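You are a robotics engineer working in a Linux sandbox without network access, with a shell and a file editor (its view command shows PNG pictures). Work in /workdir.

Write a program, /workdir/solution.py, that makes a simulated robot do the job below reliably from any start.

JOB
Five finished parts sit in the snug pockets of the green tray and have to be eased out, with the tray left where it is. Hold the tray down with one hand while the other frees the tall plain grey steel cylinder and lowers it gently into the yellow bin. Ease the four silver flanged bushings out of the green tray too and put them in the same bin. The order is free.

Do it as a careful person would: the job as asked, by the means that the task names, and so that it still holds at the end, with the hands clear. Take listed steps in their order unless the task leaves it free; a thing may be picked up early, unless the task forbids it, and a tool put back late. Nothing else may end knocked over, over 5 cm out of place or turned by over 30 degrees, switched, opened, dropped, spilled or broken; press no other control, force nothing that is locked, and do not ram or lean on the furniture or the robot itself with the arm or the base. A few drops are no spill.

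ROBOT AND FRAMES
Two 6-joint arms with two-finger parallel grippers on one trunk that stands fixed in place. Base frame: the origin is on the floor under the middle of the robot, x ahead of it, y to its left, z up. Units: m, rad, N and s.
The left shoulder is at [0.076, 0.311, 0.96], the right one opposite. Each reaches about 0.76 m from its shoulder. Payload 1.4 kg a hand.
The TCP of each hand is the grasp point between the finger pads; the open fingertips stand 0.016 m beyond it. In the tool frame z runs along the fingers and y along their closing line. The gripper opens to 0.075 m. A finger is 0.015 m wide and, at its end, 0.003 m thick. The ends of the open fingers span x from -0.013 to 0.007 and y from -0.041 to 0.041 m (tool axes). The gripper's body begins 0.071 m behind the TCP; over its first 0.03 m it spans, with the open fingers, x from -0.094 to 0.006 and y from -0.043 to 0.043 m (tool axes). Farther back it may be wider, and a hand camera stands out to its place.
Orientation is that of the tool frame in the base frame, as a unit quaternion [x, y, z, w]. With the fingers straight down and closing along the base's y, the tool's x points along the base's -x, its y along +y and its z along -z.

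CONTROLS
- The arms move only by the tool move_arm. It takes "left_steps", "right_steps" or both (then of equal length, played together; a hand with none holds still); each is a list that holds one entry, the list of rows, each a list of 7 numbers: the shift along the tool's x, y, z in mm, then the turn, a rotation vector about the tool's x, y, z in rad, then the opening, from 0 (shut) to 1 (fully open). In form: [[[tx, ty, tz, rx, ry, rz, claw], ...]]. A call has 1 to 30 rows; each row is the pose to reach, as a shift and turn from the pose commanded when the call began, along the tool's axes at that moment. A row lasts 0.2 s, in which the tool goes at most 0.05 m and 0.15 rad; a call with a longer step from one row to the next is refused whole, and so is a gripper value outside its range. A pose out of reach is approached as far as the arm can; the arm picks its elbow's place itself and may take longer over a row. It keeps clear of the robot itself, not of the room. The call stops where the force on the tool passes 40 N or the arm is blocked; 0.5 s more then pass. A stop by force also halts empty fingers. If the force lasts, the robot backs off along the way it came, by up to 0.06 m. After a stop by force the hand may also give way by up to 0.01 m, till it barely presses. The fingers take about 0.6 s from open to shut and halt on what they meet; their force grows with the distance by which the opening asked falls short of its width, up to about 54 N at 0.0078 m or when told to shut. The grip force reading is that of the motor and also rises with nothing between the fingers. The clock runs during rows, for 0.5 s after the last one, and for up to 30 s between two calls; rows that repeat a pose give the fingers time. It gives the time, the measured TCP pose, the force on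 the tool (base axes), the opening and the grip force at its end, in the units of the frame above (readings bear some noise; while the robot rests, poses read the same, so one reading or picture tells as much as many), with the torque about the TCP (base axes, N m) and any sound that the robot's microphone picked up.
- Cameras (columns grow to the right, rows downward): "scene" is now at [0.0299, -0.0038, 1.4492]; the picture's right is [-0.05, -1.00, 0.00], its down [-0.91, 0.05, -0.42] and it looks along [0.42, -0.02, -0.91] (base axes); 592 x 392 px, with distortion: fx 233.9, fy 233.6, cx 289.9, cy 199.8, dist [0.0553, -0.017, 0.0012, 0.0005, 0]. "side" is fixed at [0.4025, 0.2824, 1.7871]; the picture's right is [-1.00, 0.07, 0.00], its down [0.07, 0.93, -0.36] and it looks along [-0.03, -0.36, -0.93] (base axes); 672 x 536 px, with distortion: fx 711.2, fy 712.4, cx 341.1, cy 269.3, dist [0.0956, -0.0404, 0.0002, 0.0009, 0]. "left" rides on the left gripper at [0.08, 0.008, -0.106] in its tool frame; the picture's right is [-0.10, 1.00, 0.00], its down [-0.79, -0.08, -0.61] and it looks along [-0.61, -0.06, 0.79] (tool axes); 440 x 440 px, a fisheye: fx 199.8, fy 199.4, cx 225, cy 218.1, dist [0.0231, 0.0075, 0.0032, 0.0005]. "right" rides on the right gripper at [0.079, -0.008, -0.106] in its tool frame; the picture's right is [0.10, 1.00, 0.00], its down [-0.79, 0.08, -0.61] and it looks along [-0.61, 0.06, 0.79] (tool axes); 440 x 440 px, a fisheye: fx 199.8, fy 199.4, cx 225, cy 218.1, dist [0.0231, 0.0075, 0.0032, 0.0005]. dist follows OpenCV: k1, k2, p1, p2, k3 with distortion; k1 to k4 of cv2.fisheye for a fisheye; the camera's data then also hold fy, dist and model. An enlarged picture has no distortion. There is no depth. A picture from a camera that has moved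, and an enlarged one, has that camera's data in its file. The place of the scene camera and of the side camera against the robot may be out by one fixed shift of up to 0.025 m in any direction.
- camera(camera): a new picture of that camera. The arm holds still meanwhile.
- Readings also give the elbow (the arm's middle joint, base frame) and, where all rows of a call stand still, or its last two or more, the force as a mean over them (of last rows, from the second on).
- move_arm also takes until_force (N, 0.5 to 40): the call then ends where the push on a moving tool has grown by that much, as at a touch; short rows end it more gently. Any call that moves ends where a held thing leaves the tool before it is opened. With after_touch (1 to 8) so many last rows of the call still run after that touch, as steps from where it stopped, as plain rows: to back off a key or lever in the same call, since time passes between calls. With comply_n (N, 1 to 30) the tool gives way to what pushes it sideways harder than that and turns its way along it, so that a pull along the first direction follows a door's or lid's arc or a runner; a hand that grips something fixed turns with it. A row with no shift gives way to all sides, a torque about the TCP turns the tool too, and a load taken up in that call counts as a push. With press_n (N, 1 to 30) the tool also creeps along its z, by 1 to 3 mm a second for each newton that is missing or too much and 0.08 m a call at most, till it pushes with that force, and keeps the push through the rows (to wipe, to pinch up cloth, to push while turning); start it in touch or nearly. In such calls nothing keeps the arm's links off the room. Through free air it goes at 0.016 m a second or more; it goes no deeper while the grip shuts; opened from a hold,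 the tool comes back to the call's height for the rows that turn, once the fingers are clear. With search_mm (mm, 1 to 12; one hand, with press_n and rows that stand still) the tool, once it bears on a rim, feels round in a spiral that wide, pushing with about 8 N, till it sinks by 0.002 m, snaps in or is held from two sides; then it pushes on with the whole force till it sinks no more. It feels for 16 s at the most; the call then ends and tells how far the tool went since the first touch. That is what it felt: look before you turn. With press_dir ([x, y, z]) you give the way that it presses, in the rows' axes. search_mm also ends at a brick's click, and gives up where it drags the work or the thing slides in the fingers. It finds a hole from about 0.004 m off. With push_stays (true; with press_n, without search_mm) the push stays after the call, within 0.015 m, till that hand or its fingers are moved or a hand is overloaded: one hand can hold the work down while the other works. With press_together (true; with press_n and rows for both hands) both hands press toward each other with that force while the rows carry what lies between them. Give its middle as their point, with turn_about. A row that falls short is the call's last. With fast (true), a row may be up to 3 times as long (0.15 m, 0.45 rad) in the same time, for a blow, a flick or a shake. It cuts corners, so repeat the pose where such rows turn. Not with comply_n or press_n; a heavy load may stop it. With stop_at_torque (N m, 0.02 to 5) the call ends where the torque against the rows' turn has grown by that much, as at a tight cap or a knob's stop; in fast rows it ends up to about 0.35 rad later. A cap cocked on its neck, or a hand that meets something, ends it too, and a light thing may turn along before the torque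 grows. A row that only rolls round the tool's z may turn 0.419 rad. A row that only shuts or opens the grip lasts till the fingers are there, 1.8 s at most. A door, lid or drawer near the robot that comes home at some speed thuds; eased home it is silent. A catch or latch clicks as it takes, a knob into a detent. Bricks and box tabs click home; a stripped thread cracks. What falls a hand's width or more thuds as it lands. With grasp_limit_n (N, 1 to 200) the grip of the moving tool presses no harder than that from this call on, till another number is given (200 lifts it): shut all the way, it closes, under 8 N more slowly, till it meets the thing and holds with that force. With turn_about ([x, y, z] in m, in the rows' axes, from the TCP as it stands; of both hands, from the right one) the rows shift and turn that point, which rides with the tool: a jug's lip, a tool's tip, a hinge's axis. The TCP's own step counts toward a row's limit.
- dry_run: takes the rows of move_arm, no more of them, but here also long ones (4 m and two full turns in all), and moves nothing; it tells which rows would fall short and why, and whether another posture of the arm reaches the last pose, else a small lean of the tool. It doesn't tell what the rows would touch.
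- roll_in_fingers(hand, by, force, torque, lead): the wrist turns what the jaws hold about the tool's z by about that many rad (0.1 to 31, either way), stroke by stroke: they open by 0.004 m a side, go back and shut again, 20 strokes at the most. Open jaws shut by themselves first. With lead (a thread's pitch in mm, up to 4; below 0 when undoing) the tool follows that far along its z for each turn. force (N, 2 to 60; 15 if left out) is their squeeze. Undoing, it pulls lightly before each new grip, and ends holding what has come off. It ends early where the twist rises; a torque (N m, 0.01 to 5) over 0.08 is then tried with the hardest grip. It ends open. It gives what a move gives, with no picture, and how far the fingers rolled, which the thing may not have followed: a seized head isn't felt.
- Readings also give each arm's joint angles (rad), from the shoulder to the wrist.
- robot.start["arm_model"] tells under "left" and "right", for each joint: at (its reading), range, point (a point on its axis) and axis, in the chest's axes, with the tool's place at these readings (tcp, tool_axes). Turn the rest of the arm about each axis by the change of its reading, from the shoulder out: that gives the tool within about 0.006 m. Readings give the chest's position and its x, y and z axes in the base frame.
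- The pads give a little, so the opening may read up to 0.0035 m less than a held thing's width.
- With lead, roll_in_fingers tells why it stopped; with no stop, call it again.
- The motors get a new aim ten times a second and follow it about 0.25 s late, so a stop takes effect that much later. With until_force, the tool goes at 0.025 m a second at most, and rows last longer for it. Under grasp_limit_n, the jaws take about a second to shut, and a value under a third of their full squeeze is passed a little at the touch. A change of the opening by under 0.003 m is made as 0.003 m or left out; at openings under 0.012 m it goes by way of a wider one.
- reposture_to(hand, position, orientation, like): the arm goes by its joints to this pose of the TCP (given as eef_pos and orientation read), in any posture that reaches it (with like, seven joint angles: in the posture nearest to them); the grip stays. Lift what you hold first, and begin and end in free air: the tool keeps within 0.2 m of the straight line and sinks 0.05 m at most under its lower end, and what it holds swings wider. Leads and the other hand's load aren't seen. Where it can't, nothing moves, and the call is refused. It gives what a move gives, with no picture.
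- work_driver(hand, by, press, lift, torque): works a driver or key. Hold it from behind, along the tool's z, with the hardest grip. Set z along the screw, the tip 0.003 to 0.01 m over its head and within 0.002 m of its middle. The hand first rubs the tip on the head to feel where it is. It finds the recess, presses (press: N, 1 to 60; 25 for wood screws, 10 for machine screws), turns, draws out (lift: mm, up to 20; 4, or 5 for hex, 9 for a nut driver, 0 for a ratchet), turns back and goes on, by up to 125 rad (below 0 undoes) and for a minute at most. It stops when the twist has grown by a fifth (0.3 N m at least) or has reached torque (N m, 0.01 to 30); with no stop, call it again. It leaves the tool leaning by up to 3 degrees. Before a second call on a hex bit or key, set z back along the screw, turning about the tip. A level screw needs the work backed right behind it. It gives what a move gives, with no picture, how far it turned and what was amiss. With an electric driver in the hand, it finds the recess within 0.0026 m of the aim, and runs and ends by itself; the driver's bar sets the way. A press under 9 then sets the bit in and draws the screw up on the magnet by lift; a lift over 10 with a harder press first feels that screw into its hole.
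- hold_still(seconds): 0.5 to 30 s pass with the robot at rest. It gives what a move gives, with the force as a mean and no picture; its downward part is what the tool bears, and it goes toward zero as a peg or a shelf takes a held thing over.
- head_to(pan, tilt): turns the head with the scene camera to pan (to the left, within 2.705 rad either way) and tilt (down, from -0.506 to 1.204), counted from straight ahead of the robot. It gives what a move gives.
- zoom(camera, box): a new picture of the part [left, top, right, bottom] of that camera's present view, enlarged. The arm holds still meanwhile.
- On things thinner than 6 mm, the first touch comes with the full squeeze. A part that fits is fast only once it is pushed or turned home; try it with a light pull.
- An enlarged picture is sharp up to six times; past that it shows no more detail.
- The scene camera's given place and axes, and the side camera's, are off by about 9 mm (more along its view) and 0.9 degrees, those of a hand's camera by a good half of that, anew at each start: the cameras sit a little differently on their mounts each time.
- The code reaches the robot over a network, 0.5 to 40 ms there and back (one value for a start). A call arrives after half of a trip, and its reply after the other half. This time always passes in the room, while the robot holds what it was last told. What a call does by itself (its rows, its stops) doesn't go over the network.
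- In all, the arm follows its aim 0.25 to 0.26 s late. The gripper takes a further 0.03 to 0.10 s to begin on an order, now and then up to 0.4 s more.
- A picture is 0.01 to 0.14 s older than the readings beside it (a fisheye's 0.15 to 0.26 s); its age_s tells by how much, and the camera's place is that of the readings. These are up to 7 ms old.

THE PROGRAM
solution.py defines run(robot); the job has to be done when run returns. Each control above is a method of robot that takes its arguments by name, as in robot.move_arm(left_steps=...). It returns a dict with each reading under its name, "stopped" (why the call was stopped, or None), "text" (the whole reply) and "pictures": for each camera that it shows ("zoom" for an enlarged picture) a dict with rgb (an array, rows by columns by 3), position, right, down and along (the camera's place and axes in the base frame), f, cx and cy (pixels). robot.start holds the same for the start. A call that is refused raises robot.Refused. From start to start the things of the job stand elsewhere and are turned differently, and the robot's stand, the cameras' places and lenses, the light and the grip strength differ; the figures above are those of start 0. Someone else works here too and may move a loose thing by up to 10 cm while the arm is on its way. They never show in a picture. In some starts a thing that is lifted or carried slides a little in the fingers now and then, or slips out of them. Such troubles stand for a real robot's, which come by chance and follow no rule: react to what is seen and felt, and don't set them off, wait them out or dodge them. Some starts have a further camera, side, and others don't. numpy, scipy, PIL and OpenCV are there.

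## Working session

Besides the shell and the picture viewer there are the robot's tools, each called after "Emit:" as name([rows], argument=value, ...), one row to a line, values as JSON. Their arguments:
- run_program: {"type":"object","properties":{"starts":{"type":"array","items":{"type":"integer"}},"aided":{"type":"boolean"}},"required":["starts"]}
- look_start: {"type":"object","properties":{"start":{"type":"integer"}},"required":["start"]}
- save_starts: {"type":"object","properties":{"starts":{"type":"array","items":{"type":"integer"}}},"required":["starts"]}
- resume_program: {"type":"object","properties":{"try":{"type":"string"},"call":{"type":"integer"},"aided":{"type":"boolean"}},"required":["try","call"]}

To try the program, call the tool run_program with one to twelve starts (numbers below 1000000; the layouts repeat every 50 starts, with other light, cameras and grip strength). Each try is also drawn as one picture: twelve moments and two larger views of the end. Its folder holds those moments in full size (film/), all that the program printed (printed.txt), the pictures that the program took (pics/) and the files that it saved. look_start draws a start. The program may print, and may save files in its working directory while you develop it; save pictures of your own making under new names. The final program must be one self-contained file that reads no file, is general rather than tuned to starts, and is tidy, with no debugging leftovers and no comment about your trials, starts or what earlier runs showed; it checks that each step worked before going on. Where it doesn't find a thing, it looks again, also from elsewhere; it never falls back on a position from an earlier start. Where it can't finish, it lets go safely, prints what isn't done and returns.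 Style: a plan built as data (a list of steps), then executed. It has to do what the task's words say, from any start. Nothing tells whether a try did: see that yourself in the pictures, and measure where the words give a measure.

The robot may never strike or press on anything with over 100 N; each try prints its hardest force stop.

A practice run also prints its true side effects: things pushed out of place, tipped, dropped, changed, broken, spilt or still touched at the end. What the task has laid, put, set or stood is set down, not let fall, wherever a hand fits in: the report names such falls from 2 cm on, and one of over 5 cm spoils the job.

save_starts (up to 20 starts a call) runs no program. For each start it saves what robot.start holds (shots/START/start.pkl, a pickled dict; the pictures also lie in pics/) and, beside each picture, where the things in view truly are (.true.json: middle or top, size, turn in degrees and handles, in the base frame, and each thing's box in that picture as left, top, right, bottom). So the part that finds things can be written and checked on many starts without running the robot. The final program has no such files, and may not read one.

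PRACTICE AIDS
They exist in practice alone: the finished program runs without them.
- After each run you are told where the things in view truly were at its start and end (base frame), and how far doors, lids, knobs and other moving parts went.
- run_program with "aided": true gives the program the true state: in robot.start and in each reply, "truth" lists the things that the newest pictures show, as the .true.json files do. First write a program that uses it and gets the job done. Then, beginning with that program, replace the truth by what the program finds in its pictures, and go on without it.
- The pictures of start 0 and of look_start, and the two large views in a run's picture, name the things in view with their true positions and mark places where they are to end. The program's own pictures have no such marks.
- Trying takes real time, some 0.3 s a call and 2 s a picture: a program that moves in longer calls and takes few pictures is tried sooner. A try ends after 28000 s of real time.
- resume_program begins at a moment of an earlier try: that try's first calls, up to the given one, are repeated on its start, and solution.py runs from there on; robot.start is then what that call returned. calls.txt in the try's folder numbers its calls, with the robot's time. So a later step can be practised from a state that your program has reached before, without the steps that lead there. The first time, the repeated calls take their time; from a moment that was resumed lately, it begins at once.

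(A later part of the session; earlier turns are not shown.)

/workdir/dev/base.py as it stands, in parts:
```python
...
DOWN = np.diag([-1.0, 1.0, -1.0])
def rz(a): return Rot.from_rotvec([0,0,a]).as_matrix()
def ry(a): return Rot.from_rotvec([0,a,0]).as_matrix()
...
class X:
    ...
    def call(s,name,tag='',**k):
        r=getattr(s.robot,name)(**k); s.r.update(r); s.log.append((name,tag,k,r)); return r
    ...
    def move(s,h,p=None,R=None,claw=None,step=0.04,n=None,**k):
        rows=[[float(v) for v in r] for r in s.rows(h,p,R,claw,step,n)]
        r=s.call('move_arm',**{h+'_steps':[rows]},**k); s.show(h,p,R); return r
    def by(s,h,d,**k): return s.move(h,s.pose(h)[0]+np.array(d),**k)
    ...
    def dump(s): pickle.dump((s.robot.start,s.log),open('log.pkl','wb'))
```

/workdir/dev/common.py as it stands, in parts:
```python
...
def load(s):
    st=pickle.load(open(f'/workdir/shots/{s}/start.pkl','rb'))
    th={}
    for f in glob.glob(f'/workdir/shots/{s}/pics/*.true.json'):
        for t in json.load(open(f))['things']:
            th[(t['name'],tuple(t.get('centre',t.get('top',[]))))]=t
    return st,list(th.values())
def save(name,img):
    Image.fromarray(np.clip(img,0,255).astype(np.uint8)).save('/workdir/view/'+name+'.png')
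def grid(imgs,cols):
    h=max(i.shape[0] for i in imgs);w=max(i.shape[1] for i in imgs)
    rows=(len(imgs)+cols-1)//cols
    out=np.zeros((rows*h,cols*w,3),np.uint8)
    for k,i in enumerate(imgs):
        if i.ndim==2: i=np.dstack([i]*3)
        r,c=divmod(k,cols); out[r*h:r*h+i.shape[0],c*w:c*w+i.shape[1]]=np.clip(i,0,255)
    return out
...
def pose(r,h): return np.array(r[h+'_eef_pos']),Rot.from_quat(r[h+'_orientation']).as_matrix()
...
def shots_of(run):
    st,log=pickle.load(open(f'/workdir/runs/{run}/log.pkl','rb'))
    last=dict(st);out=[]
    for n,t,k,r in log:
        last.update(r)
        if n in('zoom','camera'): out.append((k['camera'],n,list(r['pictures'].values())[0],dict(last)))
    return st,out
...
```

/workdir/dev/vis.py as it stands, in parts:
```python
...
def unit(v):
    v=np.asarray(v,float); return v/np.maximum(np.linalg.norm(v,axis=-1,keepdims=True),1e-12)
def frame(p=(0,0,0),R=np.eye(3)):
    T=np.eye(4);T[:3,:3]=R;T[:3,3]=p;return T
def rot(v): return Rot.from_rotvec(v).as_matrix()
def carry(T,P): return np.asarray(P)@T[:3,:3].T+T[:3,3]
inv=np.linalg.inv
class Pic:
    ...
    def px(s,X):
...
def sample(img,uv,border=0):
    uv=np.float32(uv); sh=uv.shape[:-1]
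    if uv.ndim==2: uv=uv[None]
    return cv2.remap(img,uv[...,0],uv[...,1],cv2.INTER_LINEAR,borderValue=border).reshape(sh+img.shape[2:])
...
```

View /workdir/view/a.png

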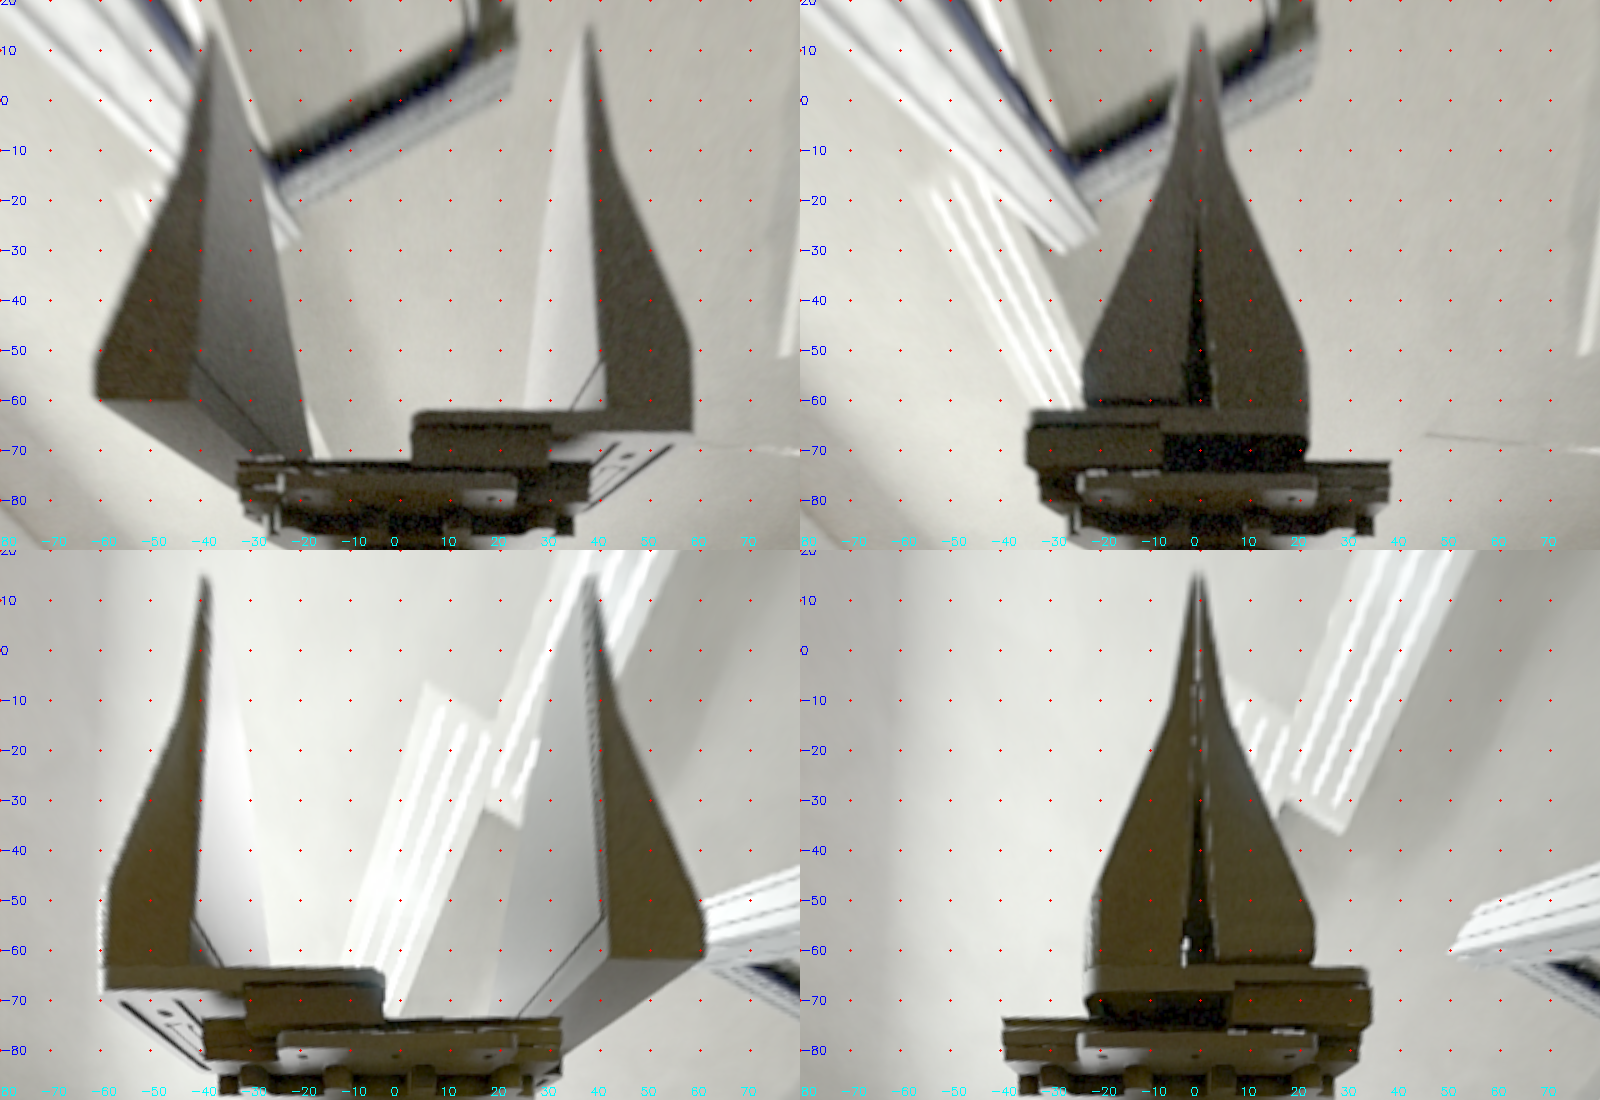

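```bash
cd /workdir/dev; cat > fing.py <<'E'
from vis import *
from scipy.optimize import minimize
def polyline(pts,step):
    P,T=[],[]
    for a,b in zip(pts[:-1],pts[1:]):
        n=max(1,int(round(np.linalg.norm(b-a)/step)))
        for i in range(n): P.append(a+(b-a)*(i+.5)/n);T.append(unit(b-a))
    return np.array(P),np.array(T)
FE=[[(7,2,15),(7,3.8,0),(7,6,-12),(7,21.2,-48)],[(7,22.3,-52),(7,22.3,-60)],[(7,0.8,4),(7,4.1,-58)],[(1,0,15),(-45,2.5,-27)]]
RACK=[[(7,-33,-62.7),(7,-12,-62.7)],[(7,-34.7,-64),(7,-34.7,-71)]]
def outline(side,gap):
    L=[]
    for s in(1,-1):
        for e in FE+(RACK if s==side else []):
            L.append(polyline((np.array(e)/1000+[0,gap/2,0])*[1,s,1],0.003))
    return np.vstack([l[0] for l in L]),np.vstack([l[1] for l in L])
def profiles(pic,CT,P,T,s):
    uv=pic.px(carry(CT,P));n=unit(pic.px(carry(CT,P+1e-3*T))-uv)[:,::-1]*[1,-1];t=n[:,::-1]*[1,-1]
    img=np.log(pic.rgb+12)
    at=lambda o:sum(sample(img,uv[:,None]+(s+o)[None,:,None]*n[:,None]+k*t[:,None]) for k in(-1.5,0,1.5))/3
    g=np.linalg.norm(at(.8)-at(-.8),axis=-1)
    return uv,n,g/(g+0.25)
def mount(side,views,TC,dbg=None):
    s=np.arange(-25,25.01,.25); x=np.zeros(6)
    cam=lambda x:inv(frame(x[:3])@TC@frame(R=rot(x[3:])))
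    for it in range(3):
        data=[]
        for pic,gap in views:
            P,T=outline(side,gap);data.append((pic,P,*profiles(pic,cam(x),P,T,s)))
        def score(CT,shift):
            tot=0
            for pic,P,uv,n,g in data:
                o=((pic.px(carry(CT,P-shift[:,None]))-uv)*n).sum(-1)
                k=np.clip((o-s[0])*4,0,len(s)-1.001);i=k.astype(int);r=np.arange(len(P))
                tot=tot+(g[r,i]*(1-(k-i))+g[r,i+1]*(k-i)).mean(-1)
            return tot/len(data)
        if it==0:
            a=np.arange(-12,13)*1e-3;G=np.stack(np.meshgrid(a,a,a),-1).reshape(-1,3)
            x[:3]=G[score(cam(x),G).argmax()]
        else:
            sc=np.array([1e-3]*3+[5e-3]*3)
            r=minimize(lambda y:-score(cam(y*sc),np.zeros((1,3)))[0]+0.0004*(y[3:]**2).sum(),x/sc,method='BFGS',options=dict(eps=0.05,maxiter=40))
            x=r.x*sc
    if dbg is not None: dbg['data']=data;dbg['s']=s
    tip=carry(inv(cam(x)),carry(inv(TC),[0,0,.01]))-[0,0,.01]
    return inv(cam(x)),-r.fun,tip,x
if __name__=='__main__':
    from common import *
    import time
    np.set_printoptions(precision=1,suppress=True,linewidth=200)
    for s in(1,5,3,14):
      for h,side in(('left',1),('right',-1)):
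        sets={}
        st,sh=shots_of(f'006_start{s}');sh=[a for a in sh if a[0]==h]
        TC=inv(frame(*pose(st,h)))@Pic(st['pictures'][h]).T
        V=lambda l:[(Pic(a[2]),a[3][h+'_finger_gap']) for a in l]
        sets['start']=[(Pic(st['pictures'][h]),0.075)];sets['3']=V(sh[:3]);sets['rest']=V(sh[3:])
        if s in(1,5): sets['ceil']=V([a for a in shots_of(f'007_start{s}')[1] if a[0]==h][1:4])
        for k,v in sets.items():
            t0=time.time();d={};M,q,tip,x=mount(side,v,TC,d);print(s,h,k,'%.2f'%q,tip*1000,np.degrees(x[3:]),'%.1fs'%(time.time()-t0))
            if k=='ceil':
                g=d['data'][0][4][:,88:113];print((g.argmax(1)-12)/4)
E
python3 fing.py
```

```text
1 left start 0.52 [-4.3  0.3 -5. ] [ 0.1  0.1 -0.2] 0.4s
1 left 3 0.47 [-4.7  0.3 -3.5] [ 0.   0.1 -0.1] 0.8s
1 left rest 0.45 [-6.2  0.5  0.5] [ 0.1  0.1 -0.3] 1.1s
1 left ceil 0.61 [-5.2  0.5 -0.1] [ 0.1 -0.1 -0.2] 1.0s
[-2.5 -2.8  0.5  0.2  0.2  0.5  0.8  0.8  0.8  1.   0.8  0.8  0.8  1.   1.   1.   0.8  0.8  1.   0.8  1.2  1.   0.2  0.2  0.2 -0.2 -0.5 -0.5 -0.8 -0.5 -0.5 -0.5 -0.5 -0.2 -0.5 -0.2 -0.5 -0.5 -0.5
 -0.2 -0.5 -0.5 -0.2 -0.2  2.   1.8  3.  -1.8 -2.  -2.  -2.  -2.  -2.2 -2.2 -2.2 -2.2 -2.  -1.8 -1.8 -1.5 -1.2 -1.2 -1.5 -1.2 -1.2 -1.  -1.  -1.2 -0.8 -1.  -0.8 -1.  -1.  -1.   1.5  0.5  0.8  0.5
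  0.8  0.2 -0.2 -0.2 -0.2 -0.2 -0.2 -0.2 -0.2 -0.2 -0.2 -0.2 -0.5  0.  -0.2 -0.2 -0.2 -0.2 -0.2 -0.2 -1.5 -1.8 -2.  -2.2 -3.  -3.  -3.   1.   0.8  1.   0.8  0.8  0.8  0.8  1.   1.   1.   0.8  1.2
  0.8  1.   1.2  0.  -0.8  0.8  1.8  3.   2.8  1.8  2.   2.   1.8  2.   1.8  1.5  1.5  1.2  1.   0.8  0.8  0.5  0.5  0.2  0.  -0.2]
1 right start 0.63 [ 0.4  0.9 -7.6] [-0.2  0.3  0.2] 0.3s
1 right 3 0.41 [-1.  1. -4.] [0. 0. 0.] 0.8s
1 right rest 0.46 [-1.  1. -4.] [0. 0. 0.] 1.2s
1 right ceil 0.61 [-1.  1. -2.] [0. 0. 0.] 0.9s
[-0.2  0.   0.   0.   0.   0.2  0.2  0.2  0.5  0.8  0.8  0.8  0.5  0.8  0.8  0.8  1.   0.8  1.   1.   0.8  1.2  2.   2.5  2.8  3.   3.   3.   0.8  0.8  0.8  0.8  0.8  0.8  0.8  1.  -1.8 -1.8  1.2
 -1.8 -1.8 -1.5 -1.5 -1.5  1.   1.  -2.2 -3.  -3.  -2.8 -2.8 -1.8 -1.8 -3.  -2.8 -2.5 -1.8 -1.5 -1.8 -1.8 -1.5 -1.2 -1.2 -1.2 -1.  -1.  -0.8  2.8  0.2  0.2  0.   0.   0.   0.   0.   0.   0.2  0.
  0.2  0.5  0.2  0.5  0.5  0.8  0.5  0.5  1.   0.8  1.2  3.   2.   2.  -3.  -3.   1.   1.   1.   1.   1.2  1.5  1.2  1.   1.   1.2  1.5  1.5  1.5  1.5  1.5  1.8  1.5  2.2  0.5 -3.  -3.   2.   1.8
  2.   2.2  2.   2.2  2.   2.2  1.8 -3.  -3.   1.5  1.5  1.8  1.2  1.5  1.2  1.5  1.   1.5  1.5  1.5  1.8  1.8  1.5  1.8  0.5  0.5]
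5 left start 0.52 [-1.7  0.9  3. ] [ 0. -0.  0.] 0.4s
5 left 3 0.45 [-1.6  0.6  3.2] [-0.  0. -0.] 0.8s
5 left rest 0.43 [-4.  1.  7.] [0. 0. 0.] 1.2s
5 left ceil 0.60 [-2.3  0.9  5.5] [ 0.1  0.5 -0. ] 0.9s
[-2.5  0.8 -3.   1.   1.2  1.2  1.2  1.5  1.2  1.   0.8  0.8  0.5  0.8  0.8  0.8  0.5  0.8  0.5  0.8  1.   0.8  1.2  1.8  1.8 -0.2 -0.2 -0.5 -0.5 -0.5 -0.5 -0.5 -0.5 -0.5 -0.5 -0.5 -0.5 -0.5 -0.5
 -0.5 -0.5 -0.5 -0.5 -0.5 -0.5  2.   3.  -1.  -1.  -1.2 -1.2 -1.2 -1.8 -1.2 -1.2 -1.  -0.8 -0.8 -0.5 -0.5 -0.5 -0.8 -0.5  0.   0.  -0.2  0.2  2.2  1.  -1.5  2.5 -3.  -0.2 -1.5  3.  -0.8 -0.2  0.
  0.  -0.5 -0.8 -0.8 -1.  -0.8 -0.8 -0.5 -0.2 -0.2  0.   0.   0.5  0.   0.   0.2  0.   0.2  0.2  0.  -1.2 -2.8 -3.  -3.  -3.  -3.   0.8  0.8  0.8  0.8  0.8  0.5  0.2  0.5  0.5  1.   0.   1.2  0.8
  0.5  0.5  0.5  0.5  1.5  1.5  3.   1.   1.   0.8  0.8  0.8  0.8  0.5  0.8  0.5  0.5  0.2  0.5  0.  -0.5 -0.8 -0.8 -1.  -1.  -1. ]
5 right start 0.55 [0.9 1.6 4.1] [-0.  -0.1 -0. ] 0.3s
5 right 3 0.56 [1.2 1.4 6. ] [ 0.1 -0.3 -0.4] 0.8s
5 right rest 0.45 [0.5 1.7 7.1] [ 0. -0. -0.] 1.2s
5 right ceil 0.60 [1. 2. 7.] [0. 0. 0.] 0.9s
[ 1.   1.5  1.   1.   1.2  1.2  1.2 -2.2  1.5  1.   1.   1.   0.8  0.8  0.5  0.8  0.8  0.8  1.   0.8  1.   0.8  2.2  3.   3.  -0.2  2.2  2.2  2.5  2.8  2.5  2.5  2.2  2.5  2.5  2.5  2.8  2.5  2.5
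  2.8  2.8 -0.5 -0.2 -0.5 -0.5  2.8  0.8  0.5  0.5 -0.5 -1.  -0.2 -1.2 -1.  -1.8  2.2  2.2  0.   0.2  0.2  1.5  1.5  1.   1.   1.   1.2  1.   0.5  0.2  0.2  0.2  0.   0.   0.  -0.2 -0.5 -0.2 -0.2
  0.   0.  -0.2 -0.2 -0.2  0.  -0.2 -0.2  0.  -0.2 -0.5  1.   1.   0.2 -3.   0.5  0.5  0.5  0.   0.   0.2  0.   0.   0.   0.   0.   0.  -0.2 -0.2 -0.2 -0.2 -0.2 -0.5 -0.2  2.2 -3.  -3.  -3.  -3.
 -1.5 -0.8  1.   1.5  1.5  1.5  1.2  1.2  1.   0.8  1.   0.5  0.8  0.5  0.5  0.2  0.   1.5 -3.   3.   3.   3.   3.   3.  -2.8 -0.5]
3 left start 0.48 [-1.6  1.9 -1.4] [ 0.2  0.3 -0.1] 0.4s
3 left 3 0.51 [-1.5  2.7 -0.2] [-0.   0.3  0.4] 0.9s
3 left rest 0.47 [-4.  2.  4.] [0. 0. 0.] 1.2s
3 right start 0.56 [  3.  -1. -10.] [0. 0. 0.] 0.5s
3 right 3 0.54 [ 2.  -0.9 -6.7] [-0.1  0.5  0. ] 0.8s
3 right rest 0.48 [ 2. -1. -8.] [0. 0. 0.] 1.2s
14 left start 0.51 [ 3.8 -0.2 -9.8] [0.1 0.1 0. ] 0.3s
14 left 3 0.44 [ 1.2 -1.1 -2.7] [ 0.  -0.1 -0.3] 0.8s
14 left rest 0.42 [ 1.4 -0.9 -3.3] [ 0.   0.1 -0.1] 1.1s
14 right start 0.54 [10.7  4.5 -8.1] [-0.  -0.1  0. ] 0.3s
14 right 3 0.63 [10.   4.6 -4.4] [-0.1  0.5  0.2] 0.8s
14 right rest 0.46 [ 9.5  4.5 -4.5] [-0.1  0.3 -0.1] 1.1s
```

```bash
cd /workdir; cat dev/base.py dev/kin.py - > solution.py <<'E'
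def run(robot):
    x=X(robot); x.show=lambda *a:None
    x.by('right',[0,0,max(0,1.0-x.pose('right')[0][2])])
    for h,s in(('left',1),('right',-1)):
        x.move(h,[0.2,0.47*s,1.02],rz(0.9*s)@DOWN)
        x.move(h,[0.05,0.53*s,1.03],rz(1.6*s)@DOWN)
        x.call('camera',camera=h)
        for c in (1,0.2):
            x.move(h,claw=c,n=5)
            x.call('zoom',camera=h,box=[115,125,335,345])
        x.move(h,[0.2,0.47*s,1.02],rz(0.9*s)@DOWN)
        x.move(h,[0.24,0.52*s,1.2],rz(0.9*s)@ry(-1.2)@DOWN)
        x.move(h,[0.24,0.52*s,1.35],rz(0.9*s)@ry(-1.8)@DOWN)
        for c in (0.2,0.55,1):
            x.move(h,claw=c,n=5)
            x.call('zoom',camera=h,box=[115,125,335,345])
        x.move(h,[0.24,0.52*s,1.2],rz(0.9*s)@ry(-1.2)@DOWN)
        x.move(h,[0.17,0.5*s,1.0],rz(0.9*s)@DOWN)
    x.call('head_to',pan=-0.1,tilt=1.0)
    x.call('camera',camera='scene')
    x.call('zoom',camera='scene',box=[160,110,440,295])
    x.dump()
E
```

```text
(no output)
```

Emit:
run_program(starts=[1,3,5,14,34], aided=true)

```text
start 1: the program ran to its end; ended at 47 s after 40 calls; force stops 0; side effects: none; picture: runs/008_start1/film.png
truly, at the start (base frame, m): pocket tray middle [0.427, 0.08, 0.723], turned -90.0 degrees; steel blank middle [0.402, 0.004, 0.749], turned -90.0 degrees; parts bin middle [0.396, -0.267, 0.777], turned 73.0 degrees; flanged bushing middle [0.402, 0.105, 0.732], turned -90.0 degrees; flanged bushing middle [0.452, 0.105, 0.732], turned -90.0 degrees; flanged bushing middle [0.452, 0.055, 0.732], turned -90.0 degrees; flanged bushing middle [0.452, 0.156, 0.732], turned -90.0 degrees; reject tray middle [0.564, 0.42, 0.735], turned -90.0 degrees
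truly, at the end (base frame, m): pocket tray middle [0.427, 0.08, 0.723], turned -90.0 degrees; steel blank middle [0.402, 0.004, 0.749], turned -90.0 degrees; parts bin middle [0.396, -0.267, 0.777], turned 73.0 degrees; flanged bushing middle [0.402, 0.105, 0.732], turned -90.0 degrees; flanged bushing middle [0.452, 0.105, 0.732], turned -90.0 degrees; flanged bushing middle [0.452, 0.055, 0.732], turned -90.0 degrees; flanged bushing middle [0.452, 0.156, 0.732], turned -90.0 degrees

start 3: the program ran to its end; ended at 48 s after 40 calls; force stops 0; side effects: none; picture: runs/008_start3/film.png
truly, at the start (base frame, m): pocket tray middle [0.531, 0.03, 0.723], turned -90.0 degrees; steel blank middle [0.506, -0.046, 0.749], turned -90.0 degrees; parts bin middle [0.514, -0.375, 0.777], turned 92.0 degrees; flanged bushing middle [0.506, 0.055, 0.732], turned -90.0 degrees; flanged bushing middle [0.556, 0.055, 0.732], turned -90.0 degrees; flanged bushing middle [0.556, 0.005, 0.732], turned -90.0 degrees; flanged bushing middle [0.556, 0.106, 0.732], turned -90.0 degrees
truly, at the end (base frame, m): pocket tray middle [0.531, 0.03, 0.723], turned -90.0 degrees; steel blank middle [0.506, -0.046, 0.749], turned -90.0 degrees; parts bin middle [0.514, -0.375, 0.777], turned 92.0 degrees; flanged bushing middle [0.506, 0.055, 0.732], turned -90.0 degrees; flanged bushing middle [0.556, 0.055, 0.732], turned -90.0 degrees; flanged bushing middle [0.556, 0.005, 0.732], turned -90.0 degrees; flanged bushing middle [0.556, 0.106, 0.732], turned -90.0 degrees

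start 5: the program ran to its end; ended at 47 s after 40 calls; force stops 0; side effects: none; picture: runs/008_start5/film.png
truly, at the start (base frame, m): pocket tray middle [0.477, 0.13, 0.723], turned -90.0 degrees; steel blank middle [0.452, 0.054, 0.749], turned -90.0 degrees; parts bin middle [0.464, -0.166, 0.777], turned -72.0 degrees; flanged bushing middle [0.452, 0.155, 0.732], turned -90.0 degrees; flanged bushing middle [0.502, 0.155, 0.732], turned -90.0 degrees; flanged bushing middle [0.502, 0.105, 0.732], turned -90.0 degrees; flanged bushing middle [0.502, 0.206, 0.732], turned -90.0 degrees
truly, at the end (base frame, m): pocket tray middle [0.477, 0.13, 0.723], turned -90.0 degrees; steel blank middle [0.452, 0.054, 0.749], turned -90.0 degrees; parts bin middle [0.464, -0.166, 0.777], turned -72.0 degrees; flanged bushing middle [0.452, 0.155, 0.732], turned -90.0 degrees; flanged bushing middle [0.502, 0.155, 0.732], turned -90.0 degrees; flanged bushing middle [0.502, 0.105, 0.732], turned -90.0 degrees; flanged bushing middle [0.502, 0.206, 0.732], turned -90.0 degrees

start 14: the program ran to its end; ended at 47 s after 40 calls; force stops 0; side effects: none; picture: runs/008_start14/film.png
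truly, at the start (base frame, m): pocket tray middle [0.52, 0.122, 0.723], turned -90.0 degrees; steel blank middle [0.495, 0.046, 0.749], turned -90.0 degrees; parts bin middle [0.494, -0.321, 0.777], turned 173.0 degrees; flanged bushing middle [0.495, 0.147, 0.732], turned -90.0 degrees; flanged bushing middle [0.545, 0.147, 0.732], turned -90.0 degrees; flanged bushing middle [0.545, 0.097, 0.732], turned -90.0 degrees; flanged bushing middle [0.545, 0.198, 0.732], turned -90.0 degrees
truly, at the end (base frame, m): pocket tray middle [0.52, 0.122, 0.723], turned -90.0 degrees; steel blank middle [0.495, 0.046, 0.749], turned -90.0 degrees; parts bin middle [0.494, -0.321, 0.777], turned 173.0 degrees; flanged bushing middle [0.495, 0.147, 0.732], turned -90.0 degrees; flanged bushing middle [0.545, 0.147, 0.732], turned -90.0 degrees; flanged bushing middle [0.545, 0.097, 0.732], turned -90.0 degrees; flanged bushing middle [0.545, 0.198, 0.732], turned -90.0 degrees

start 34: the program ran to its end; ended at 48 s after 40 calls; force stops 0; side effects: none; picture: runs/008_start34/film.png
truly, at the start (base frame, m): pocket tray middle [0.252, 0.413, 0.723], turned -45.0 degrees; steel blank middle [0.287, 0.342, 0.749], turned -45.0 degrees; parts bin middle [0.487, 0.066, 0.777], turned -158.0 degrees; flanged bushing middle [0.216, 0.413, 0.732], turned -45.0 degrees; flanged bushing middle [0.252, 0.449, 0.732], turned -45.0 degrees; flanged bushing middle [0.287, 0.413, 0.732], turned -45.0 degrees; flanged bushing middle [0.216, 0.484, 0.732], turned -45.0 degrees; marker pen middle [0.549, 0.512, 0.724], turned -37.0 degrees
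truly, at the end (base frame, m): pocket tray middle [0.252, 0.413, 0.723], turned -45.0 degrees; steel blank middle [0.287, 0.342, 0.749], turned -45.0 degrees; parts bin middle [0.487, 0.066, 0.777], turned -158.0 degrees; flanged bushing middle [0.216, 0.413, 0.732], turned -45.0 degrees; flanged bushing middle [0.252, 0.449, 0.732], turned -45.0 degrees; flanged bushing middle [0.287, 0.413, 0.732], turned -45.0 degrees; flanged bushing middle [0.216, 0.484, 0.732], turned -45.0 degrees; reject tray middle [0.108, 0.75, 0.735], turned -45.0 degrees
```

```bash
cd /workdir/dev; cat > g.py <<'E'
from common import *
out=[]
for run,idx in(('008_start3',(0,1,5,6,7,11)),('008_start34',(0,1,5,6,8,9))):
    st,sh=shots_of(run)
    out+=[sh[i][2]['rgb'] for i in idx]
    print([(a[3][a[0]+'_finger_gap']) for a in sh[:12]])
save('a',grid(out,4))
E
python3 g.py
```

```text
[0.0749, 0.0749, 0.0147, 0.0147, 0.0416, 0.0746, 0.0749, 0.0749, 0.0144, 0.0144, 0.0416, 0.0746]
[0.075, 0.075, 0.015, 0.015, 0.041, 0.075, 0.075, 0.075, 0.015, 0.015, 0.041, 0.075]
```

View /workdir/view/a.png

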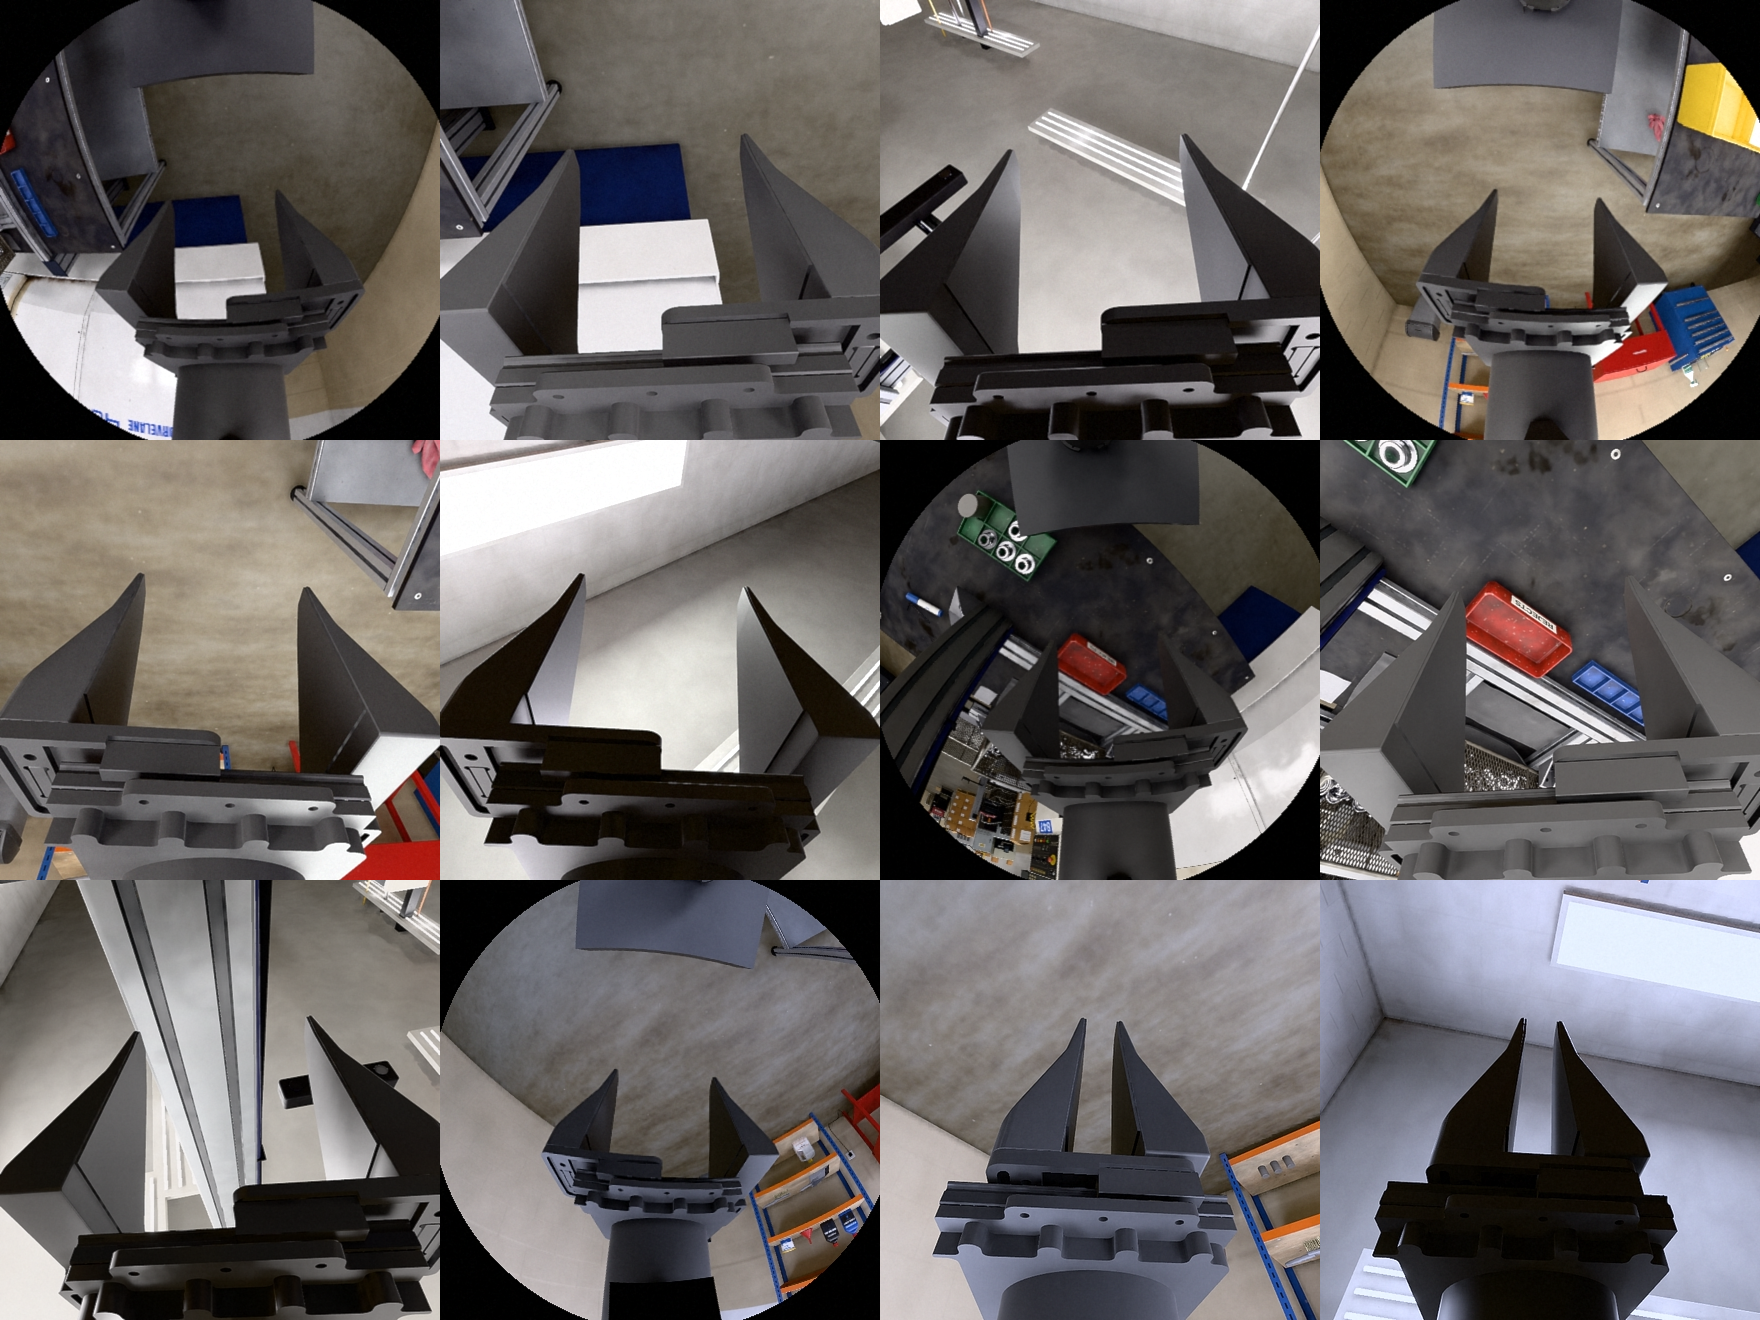

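```bash
cd /workdir/dev; cat > ba.py <<'E'
from common import *
from vis import *
import fing
np.set_printoptions(precision=2,suppress=True,linewidth=200)
ZS=np.array([15,12,8,4,0,-4,-8,-12,-16,-24,-32,-40,-46])/1000
sets=[]
for s in(1,3,5,14,34):
    st,sh=shots_of(f'008_start{s}')
    for h,side in(('left',1),('right',-1)):
        l=[a for a in sh if a[0]==h]
        TC=inv(frame(*pose(st,h)))@Pic(st['pictures'][h]).T
        sets.append((s,side,TC,[(Pic(a[2]),a[3][h+'_finger_gap']) for a in l[3:6]]))
def model(m,side,gap):
    """outer edge, inner edge, tip end, rack top: points, outward dirs"""
    P,D,T=[],[],[]
    zz=np.linspace(.0145,-.046,40);yo=np.interp(-zz,-ZS,m[:13]);sl=np.gradient(yo,zz)
    for s in(1,-1):
        for z,y,k in zip(zz,yo,sl): P.append([.007,s*(gap/2+y),z]);D.append([0,s,0]);T.append([0,s*k,1])
        for k in range(3): P.append([.006,s*(gap/2+.0007),.016]);D.append([0,0,1]);T.append([0,1,0])
        if s==side and gap>.07:
            for y in np.linspace(-.030,-.016,6): P.append([.007,s*(gap/2+y),m[13]]);D.append([0,0,1]);T.append([0,1,0])
            for z in np.linspace(-.067,-.071,3): P.append([.007,s*(gap/2+m[14]),z]);D.append([0,-s,0]);T.append([0,0,1])
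    return np.array(P),np.array(D,float),np.array(T,float)
m=np.r_[np.interp(-ZS,[-.015,0,.012,.048],[.0016,.0038,.006,.0212]),-.0627,-.0347]
X=[np.r_[fing.mount(side,v,TC)[2],0,0,0] for s,side,TC,v in sets]
cam=lambda TC,x:inv(frame(x[:3],rot(x[3:]))@TC)
for span in(6,5,4,3,2,2):
    obs=[]
    for (s,side,TC,v),x in zip(sets,X):
        o=[]
        for pic,gap in v:
            P,D,T=model(m,side,gap);C=cam(TC,x);uv=pic.px(carry(C,P));n=unit(pic.px(carry(C,P+1e-3*T))-uv)[:,::-1]*[1,-1]
            n*=np.sign(((pic.px(carry(C,P+1e-3*D))-uv)*n).sum(1))[:,None]
            ss=np.arange(-span,span+.01,.1);img=cv2.GaussianBlur(pic.rgb.mean(2),(0,0),.7)
            at=lambda o:sample(img,uv[:,None]+(ss+o)[None,:,None]*n[:,None])
            g=at(.7)-at(-.7);i=g.argmax(1);o.append((uv+n*ss[i][:,None],n,g.max(1)>8))
        obs.append(o)
    def f(y):
        mm=y[:15];r=[]
        for k,((s,side,TC,v),o) in enumerate(zip(sets,obs)):
            x=y[15+6*k:21+6*k]
            for (pic,gap),(t,n,w) in zip(v,o): r.append(((pic.px(carry(cam(TC,x),model(mm,side,gap)[0]))-t)*n).sum(1)*w/.3)
            r.append(x[3:]/.005)
        return np.concatenate(r)
    r=least_squares(f,np.r_[m,np.ravel(X)],loss='soft_l1',x_scale=1e-3,max_nfev=8);m=r.x[:15];X=r.x[15:].reshape(-1,6)
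    print(span,np.median(np.abs(r.fun))*.3,m*1000)
for (s,side,TC,v),x in zip(sets,X): print(s,side,x[:3]*1000,np.degrees(x[3:]))
pickle.dump((m,{(a[0],a[1]):inv(cam(a[2],x)) for a,x in zip(sets,X)}),open('ba.pkl','wb'))
out=[]
for k in (2,3):
    s,side,TC,v=sets[k];pic,gap=v[2];im=cv2.resize(np.uint8(255*(pic.rgb/255)**.6),None,fx=2,fy=2)
    for q in pic.px(carry(cam(TC,X[k]),model(m,side,gap)[0])): cv2.circle(im,tuple(np.int32(q*2+1)),1,(255,0,0),-1)
    out.append(im[200:800])
save('a',grid(out,2))
E
time python3 ba.py
```

```text
6 0.30275975706301944 [  1.59   2.06   3.42   3.99   4.67   5.42   5.92   6.94   7.68  10.93  14.32  17.67  20.19 -62.61 -34.6 ]
5 0.2071678254111347 [  0.87   2.14   3.47   3.99   4.75   5.47   6.22   6.96   7.82  11.23  14.57  17.91  20.44 -62.15 -34.53]
4 0.19850000345601873 [  0.66   3.7    4.04   4.49   5.4    6.07   6.83   7.52   9.09  12.77  16.01  19.4   21.92 -62.15 -34.91]
3 0.19467099803347634 [  1.51   2.99   3.8    4.45   5.17   5.89   6.59   7.47   9.05  12.43  15.79  19.17  21.69 -63.29 -34.95]
2 0.1389501855384311 [  2.22   3.03   3.73   4.45   5.17   5.88   6.59   7.39   8.96  12.34  15.67  19.07  21.6  -63.76 -34.97]
2 0.12635073466150962 [  2.35   3.07   3.76   4.46   5.2    5.88   6.59   7.35   8.88  12.24  15.57  18.92  21.44 -64.02 -35.06]
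1 1 [-4.41  0.17 -1.68] [0.3  0.24 0.01]
1 -1 [ 0.06  0.81 -3.44] [-0.23 -0.03  0.46]
3 1 [-1.73  2.05  1.92] [0.02 0.22 0.13]
3 -1 [ 2.02 -1.17 -4.73] [-0.19 -0.25  0.03]
5 1 [-2.69  0.63  7.55] [-0.28  0.11 -0.01]
5 -1 [0.72 1.27 9.28] [0.61 0.47 0.31]
14 1 [ 3.17 -0.77 -4.43] [-0.11  0.57 -0.27]
14 -1 [ 9.9   4.   -2.51] [-0.  -0.2 -0.2]
34 1 [-0.42 -1.97  0.56] [-0.14  0.45  0.14]
34 -1 [ 10.9   -1.91 -20.91] [-0.02  0.7   0.05]
real	0m16.738s
user	0m19.057s
sys	0m0.835s
```

View /workdir/view/a.png

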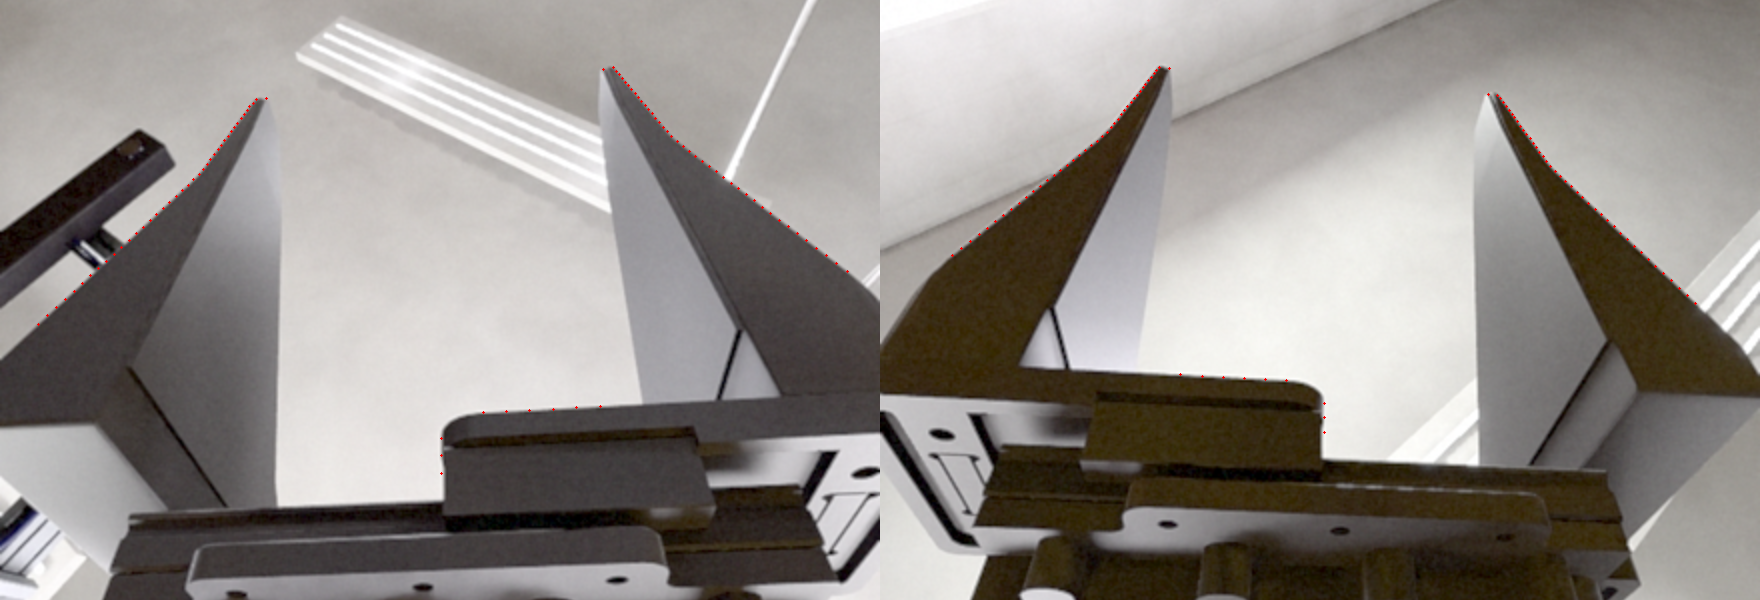

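```bash
cd /workdir/dev; cat > ba2.py <<'E'
from common import *
from vis import *
import fing
np.set_printoptions(precision=2,suppress=True,linewidth=200)
m,M=pickle.load(open('ba.pkl','rb'))
V=[]
for s in(1,3,5,14,34):
    st,sh=shots_of(f'008_start{s}')
    for h,side in(('left',1),('right',-1)):
        V+=[(Pic(a[2]),a[3][h+'_finger_gap'],inv(M[s,side]),side) for a in [a for a in sh if a[0]==h][1:6]]
def fit(fn,p,only=lambda gap:True,sides=(1,-1),moving=1):
    p=np.array(p,float)
    for span in(7,4,2,1.5):
        obs=[]
        def pts(p,gap,s):
            e=(np.array(fn(p))/1000+[0,gap/2*moving,0])*[1,s,1]
            return np.vstack([np.linspace(a,b,8)[1:-1] for a,b in zip(e[:-1],e[1:])]),np.repeat(unit(np.diff(e,axis=0)),6,0)
        for pic,gap,C,side in V:
            if not only(gap): continue
            for s in sides:
                ss=np.arange(-span,span+.01,.1);uv,n,g=fing.profiles(pic,C,*pts(p,gap,s*side),ss);obs.append((pic,gap,C,s*side,uv+n*ss[g.argmax(1)][:,None],n,g.max(1)))
        r=least_squares(lambda p:np.concatenate([((pic.px(carry(C,pts(p,gap,s)[0]))-t)*n).sum(1)*w/.15 for pic,gap,C,s,t,n,w in obs]),p,loss='cauchy');p=r.x
    print(p,np.median(abs(r.fun))*.3)
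fit(lambda p:[(7,p[0],10),(7,p[1],0),(7,p[2],-20),(7,p[3],-50)],[.3,.8,1.7,3.6],lambda g:g>.03)
fit(lambda p:[(p[0],p[1],12),(p[2],p[3],0),(p[4],p[5],-12),(p[6],p[7],-25)],[-3,0,-15,.5,-28,1,-43,2],lambda g:g>.03)
fit(lambda p:[(6,0,p[0]),(6,12,p[0])],[-74],lambda g:g>.07,(-1,),0)
E
python3 ba2.py
```

```text
[0.13 0.25 1.46 3.18] 0.4876153508961917
[ -8.12   0.16 -17.92   0.08 -28.66   0.85 -40.14   1.57] 0.28369983680472544
[-73.69] 1.4299822131291229
```

```bash
cd /workdir/dev; cat > fing.py <<'E'
from vis import *
def polyline(pts,step):
    P,T=[],[]
    for a,b in zip(pts[:-1],pts[1:]):
        n=max(1,int(round(np.linalg.norm(b-a)/step)))
        for i in range(n): P.append(a+(b-a)*(i+.5)/n);T.append(unit(b-a))
    return np.array(P),np.array(T)
FE=[[(7,2.45,15),(7,7.4,-12.5),(7,21.45,-46)],[(7,.25,0),(7,3.2,-50)],[(-8.1,.1,12),(-17.9,.1,0),(-40.1,1.6,-25)]]+[[(6,.2,16),(6,1.4,16)]]*3
RACK=[[(7,-30,-64),(7,-14,-64)],[(7,-35,-66),(7,-35,-72)]]
def outline(side,gap):
    L=[]
    for s in(1,-1):
        for e in FE+(RACK if s==side else []):
            L.append(polyline((np.array(e)/1000+[0,gap/2,0])*[1,s,1],0.003))
    return np.vstack([l[0] for l in L]),np.vstack([l[1] for l in L])
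def profiles(pic,CT,P,T,s):
    uv=pic.px(carry(CT,P));n=unit(pic.px(carry(CT,P+1e-3*T))-uv)[:,::-1]*[1,-1];t=n[:,::-1]*[1,-1]
    img=np.log(pic.rgb+12)
    at=lambda o:sum(sample(img,uv[:,None]+(s+o)[None,:,None]*n[:,None]+k*t[:,None],np.nan) for k in(-1.5,0,1.5))/3
    g=np.nan_to_num(np.linalg.norm(at(.8)-at(-.8),axis=-1))
    return uv,n,g/(g+0.25)
from scipy.ndimage import maximum_filter1d,gaussian_filter1d
def mount(side,views,TC):
    s=np.arange(-70,70.01,.5)
    a=np.arange(-14,14.1,1)*1e-3;G=np.stack(np.meshgrid(a,a,np.arange(-30,31,2)*1e-3),-1).reshape(-1,3).astype(np.float32);tot=0
    for pic,gap in views:
        P,T=outline(side,gap);P,T=P[::2],T[::2];uv,n,g=profiles(pic,inv(TC),P,T,s);g=gaussian_filter1d(maximum_filter1d(g,5),2)
        o=((pic.px(np.float32(carry(inv(TC),P))-G[:,None])-uv)*n).sum(-1)
        tot=tot+g[np.arange(len(P)),np.clip((o-s[0])*2+.5,0,len(s)-1).astype(int)].mean(1)
    x=np.r_[G[tot.argmax()],0,0,0];cam=lambda x:inv(TC@frame(x[:3],rot(x[3:])))
    for span in(4,3,2,1.5):
        s=np.linspace(-span,span,41);obs=[]
        for pic,gap in views:
            P,T=outline(side,gap);uv,n,g=profiles(pic,cam(x),P,T,s);i=g.argmax(1);obs.append((pic,P,uv+n*s[i,None],n,g.max(1)*(i>0)*(i<40)))
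        w=np.concatenate([o[4] for o in obs])
        err=lambda x:np.concatenate([((pic.px(carry(cam(x),P))-t)*n).sum(1) for pic,P,t,n,_ in obs])
        def f(x):
            e=err(x)/(span/4);return np.r_[w*np.sign(e)*np.sqrt(np.log1p(e*e)),x[3:]/.008]
        x=least_squares(f,x,x_scale=[.001]*3+[.01]*3,max_nfev=20).x
    return inv(cam(x)),((abs(err(x))<.5)&(w>.15)).mean()
if __name__=='__main__':
    from common import *
    import time
    np.set_printoptions(precision=1,suppress=True,linewidth=200)
    m,M=pickle.load(open('ba.pkl','rb'))
    for s in(1,3,5,14,34):
      for h,side in(('left',1),('right',-1)):
        st,sh=shots_of(f'008_start{s}');sh=[a for a in sh if a[0]==h]
        TC=inv(frame(*pose(st,h)))@Pic(st['pictures'][h]).T
        V=lambda l:[(Pic(a[2]),a[3][h+'_finger_gap']) for a in l]
        print(s,h,end=': ')
        for k,v in dict(start=[(Pic(st['pictures'][h]),.075)],open=V(sh[1:2]),both=V(sh[1:3]),up=V(sh[3:])).items():
            t0=time.time();C,q=mount(side,v,TC);print(k,'%.2f'%q,(carry(C@inv(M[s,side]),[0,0,.01])-[0,0,.01])*1000,end=' ')
        print('%.1fs'%(time.time()-t0))
E
python3 fing.py
```

```text
1 left: start 0.63 [-0.2  0.4 -0. ] open 0.66 [-0.1 -0.1  0.3] both 0.57 [-0.2 -0.1  0.1] up 0.78 [-0.   0.   0.4] 0.3s
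1 right: start 0.87 [ 0.   0.4 -0.1] open 0.77 [-0.1  0.  -0. ] both 0.74 [-0.1  0.1 -0.1] up 0.96 [ 0.   0.1 -0. ] 0.2s
3 left: start 0.56 [0.1 0.2 2.8] open 0.77 [-0.3 -0.2 -0. ] both 0.66 [-0.4  0.1 -0.2] up 0.94 [-0.   0.1  0.1] 0.2s
3 right: start 0.68 [ 0.1  0.5 -0.1] open 0.79 [-0.3  0.1  0.3] both 0.68 [-0.3  0.2  0.3] up 0.89 [0.  0.1 0.3] 0.2s
5 left: start 0.71 [ 0.2  0.4 -0.3] open 0.72 [ 0.4  0.2 -2.3] both 0.60 [ 0.1 -0.  -1.5] up 0.92 [0.  0.  0.1] 0.2s
5 right: start 0.83 [-0.2  0.5 -0. ] open 0.79 [-0.2  0.1 -0. ] both 0.73 [-0.1  0.2 -0.1] up 0.85 [0.1 0.1 0.1] 0.2s
14 left: start 0.74 [-0.5  0.6 -0. ] open 0.66 [-0.5  0.3  0. ] both 0.56 [-0.4  0.3  0. ] up 0.94 [-0.   0.1  0.2] 0.2s
14 right: start 0.79 [-0.2  0.4 -0.3] open 0.81 [-0.3  0.1  0.1] both 0.69 [-0.3  0.2 -0. ] up 0.65 [ 0.2 -0.   0.2] 0.2s
34 left: start 0.75 [-0.1  0.1  0. ] open 0.74 [-0.4 -0.1 -0.3] both 0.64 [-0.4 -0.1 -0.3] up 0.91 [ 0.  -0.1  0.1] 0.2s
34 right: start 0.89 [-0.3  0.1 -0.1] open 0.83 [-0.2 -0.1 -0. ] both 0.85 [-0.2 -0.1 -0. ] up 0.96 [ 0.  -0.1 -0.1] 0.2s
```

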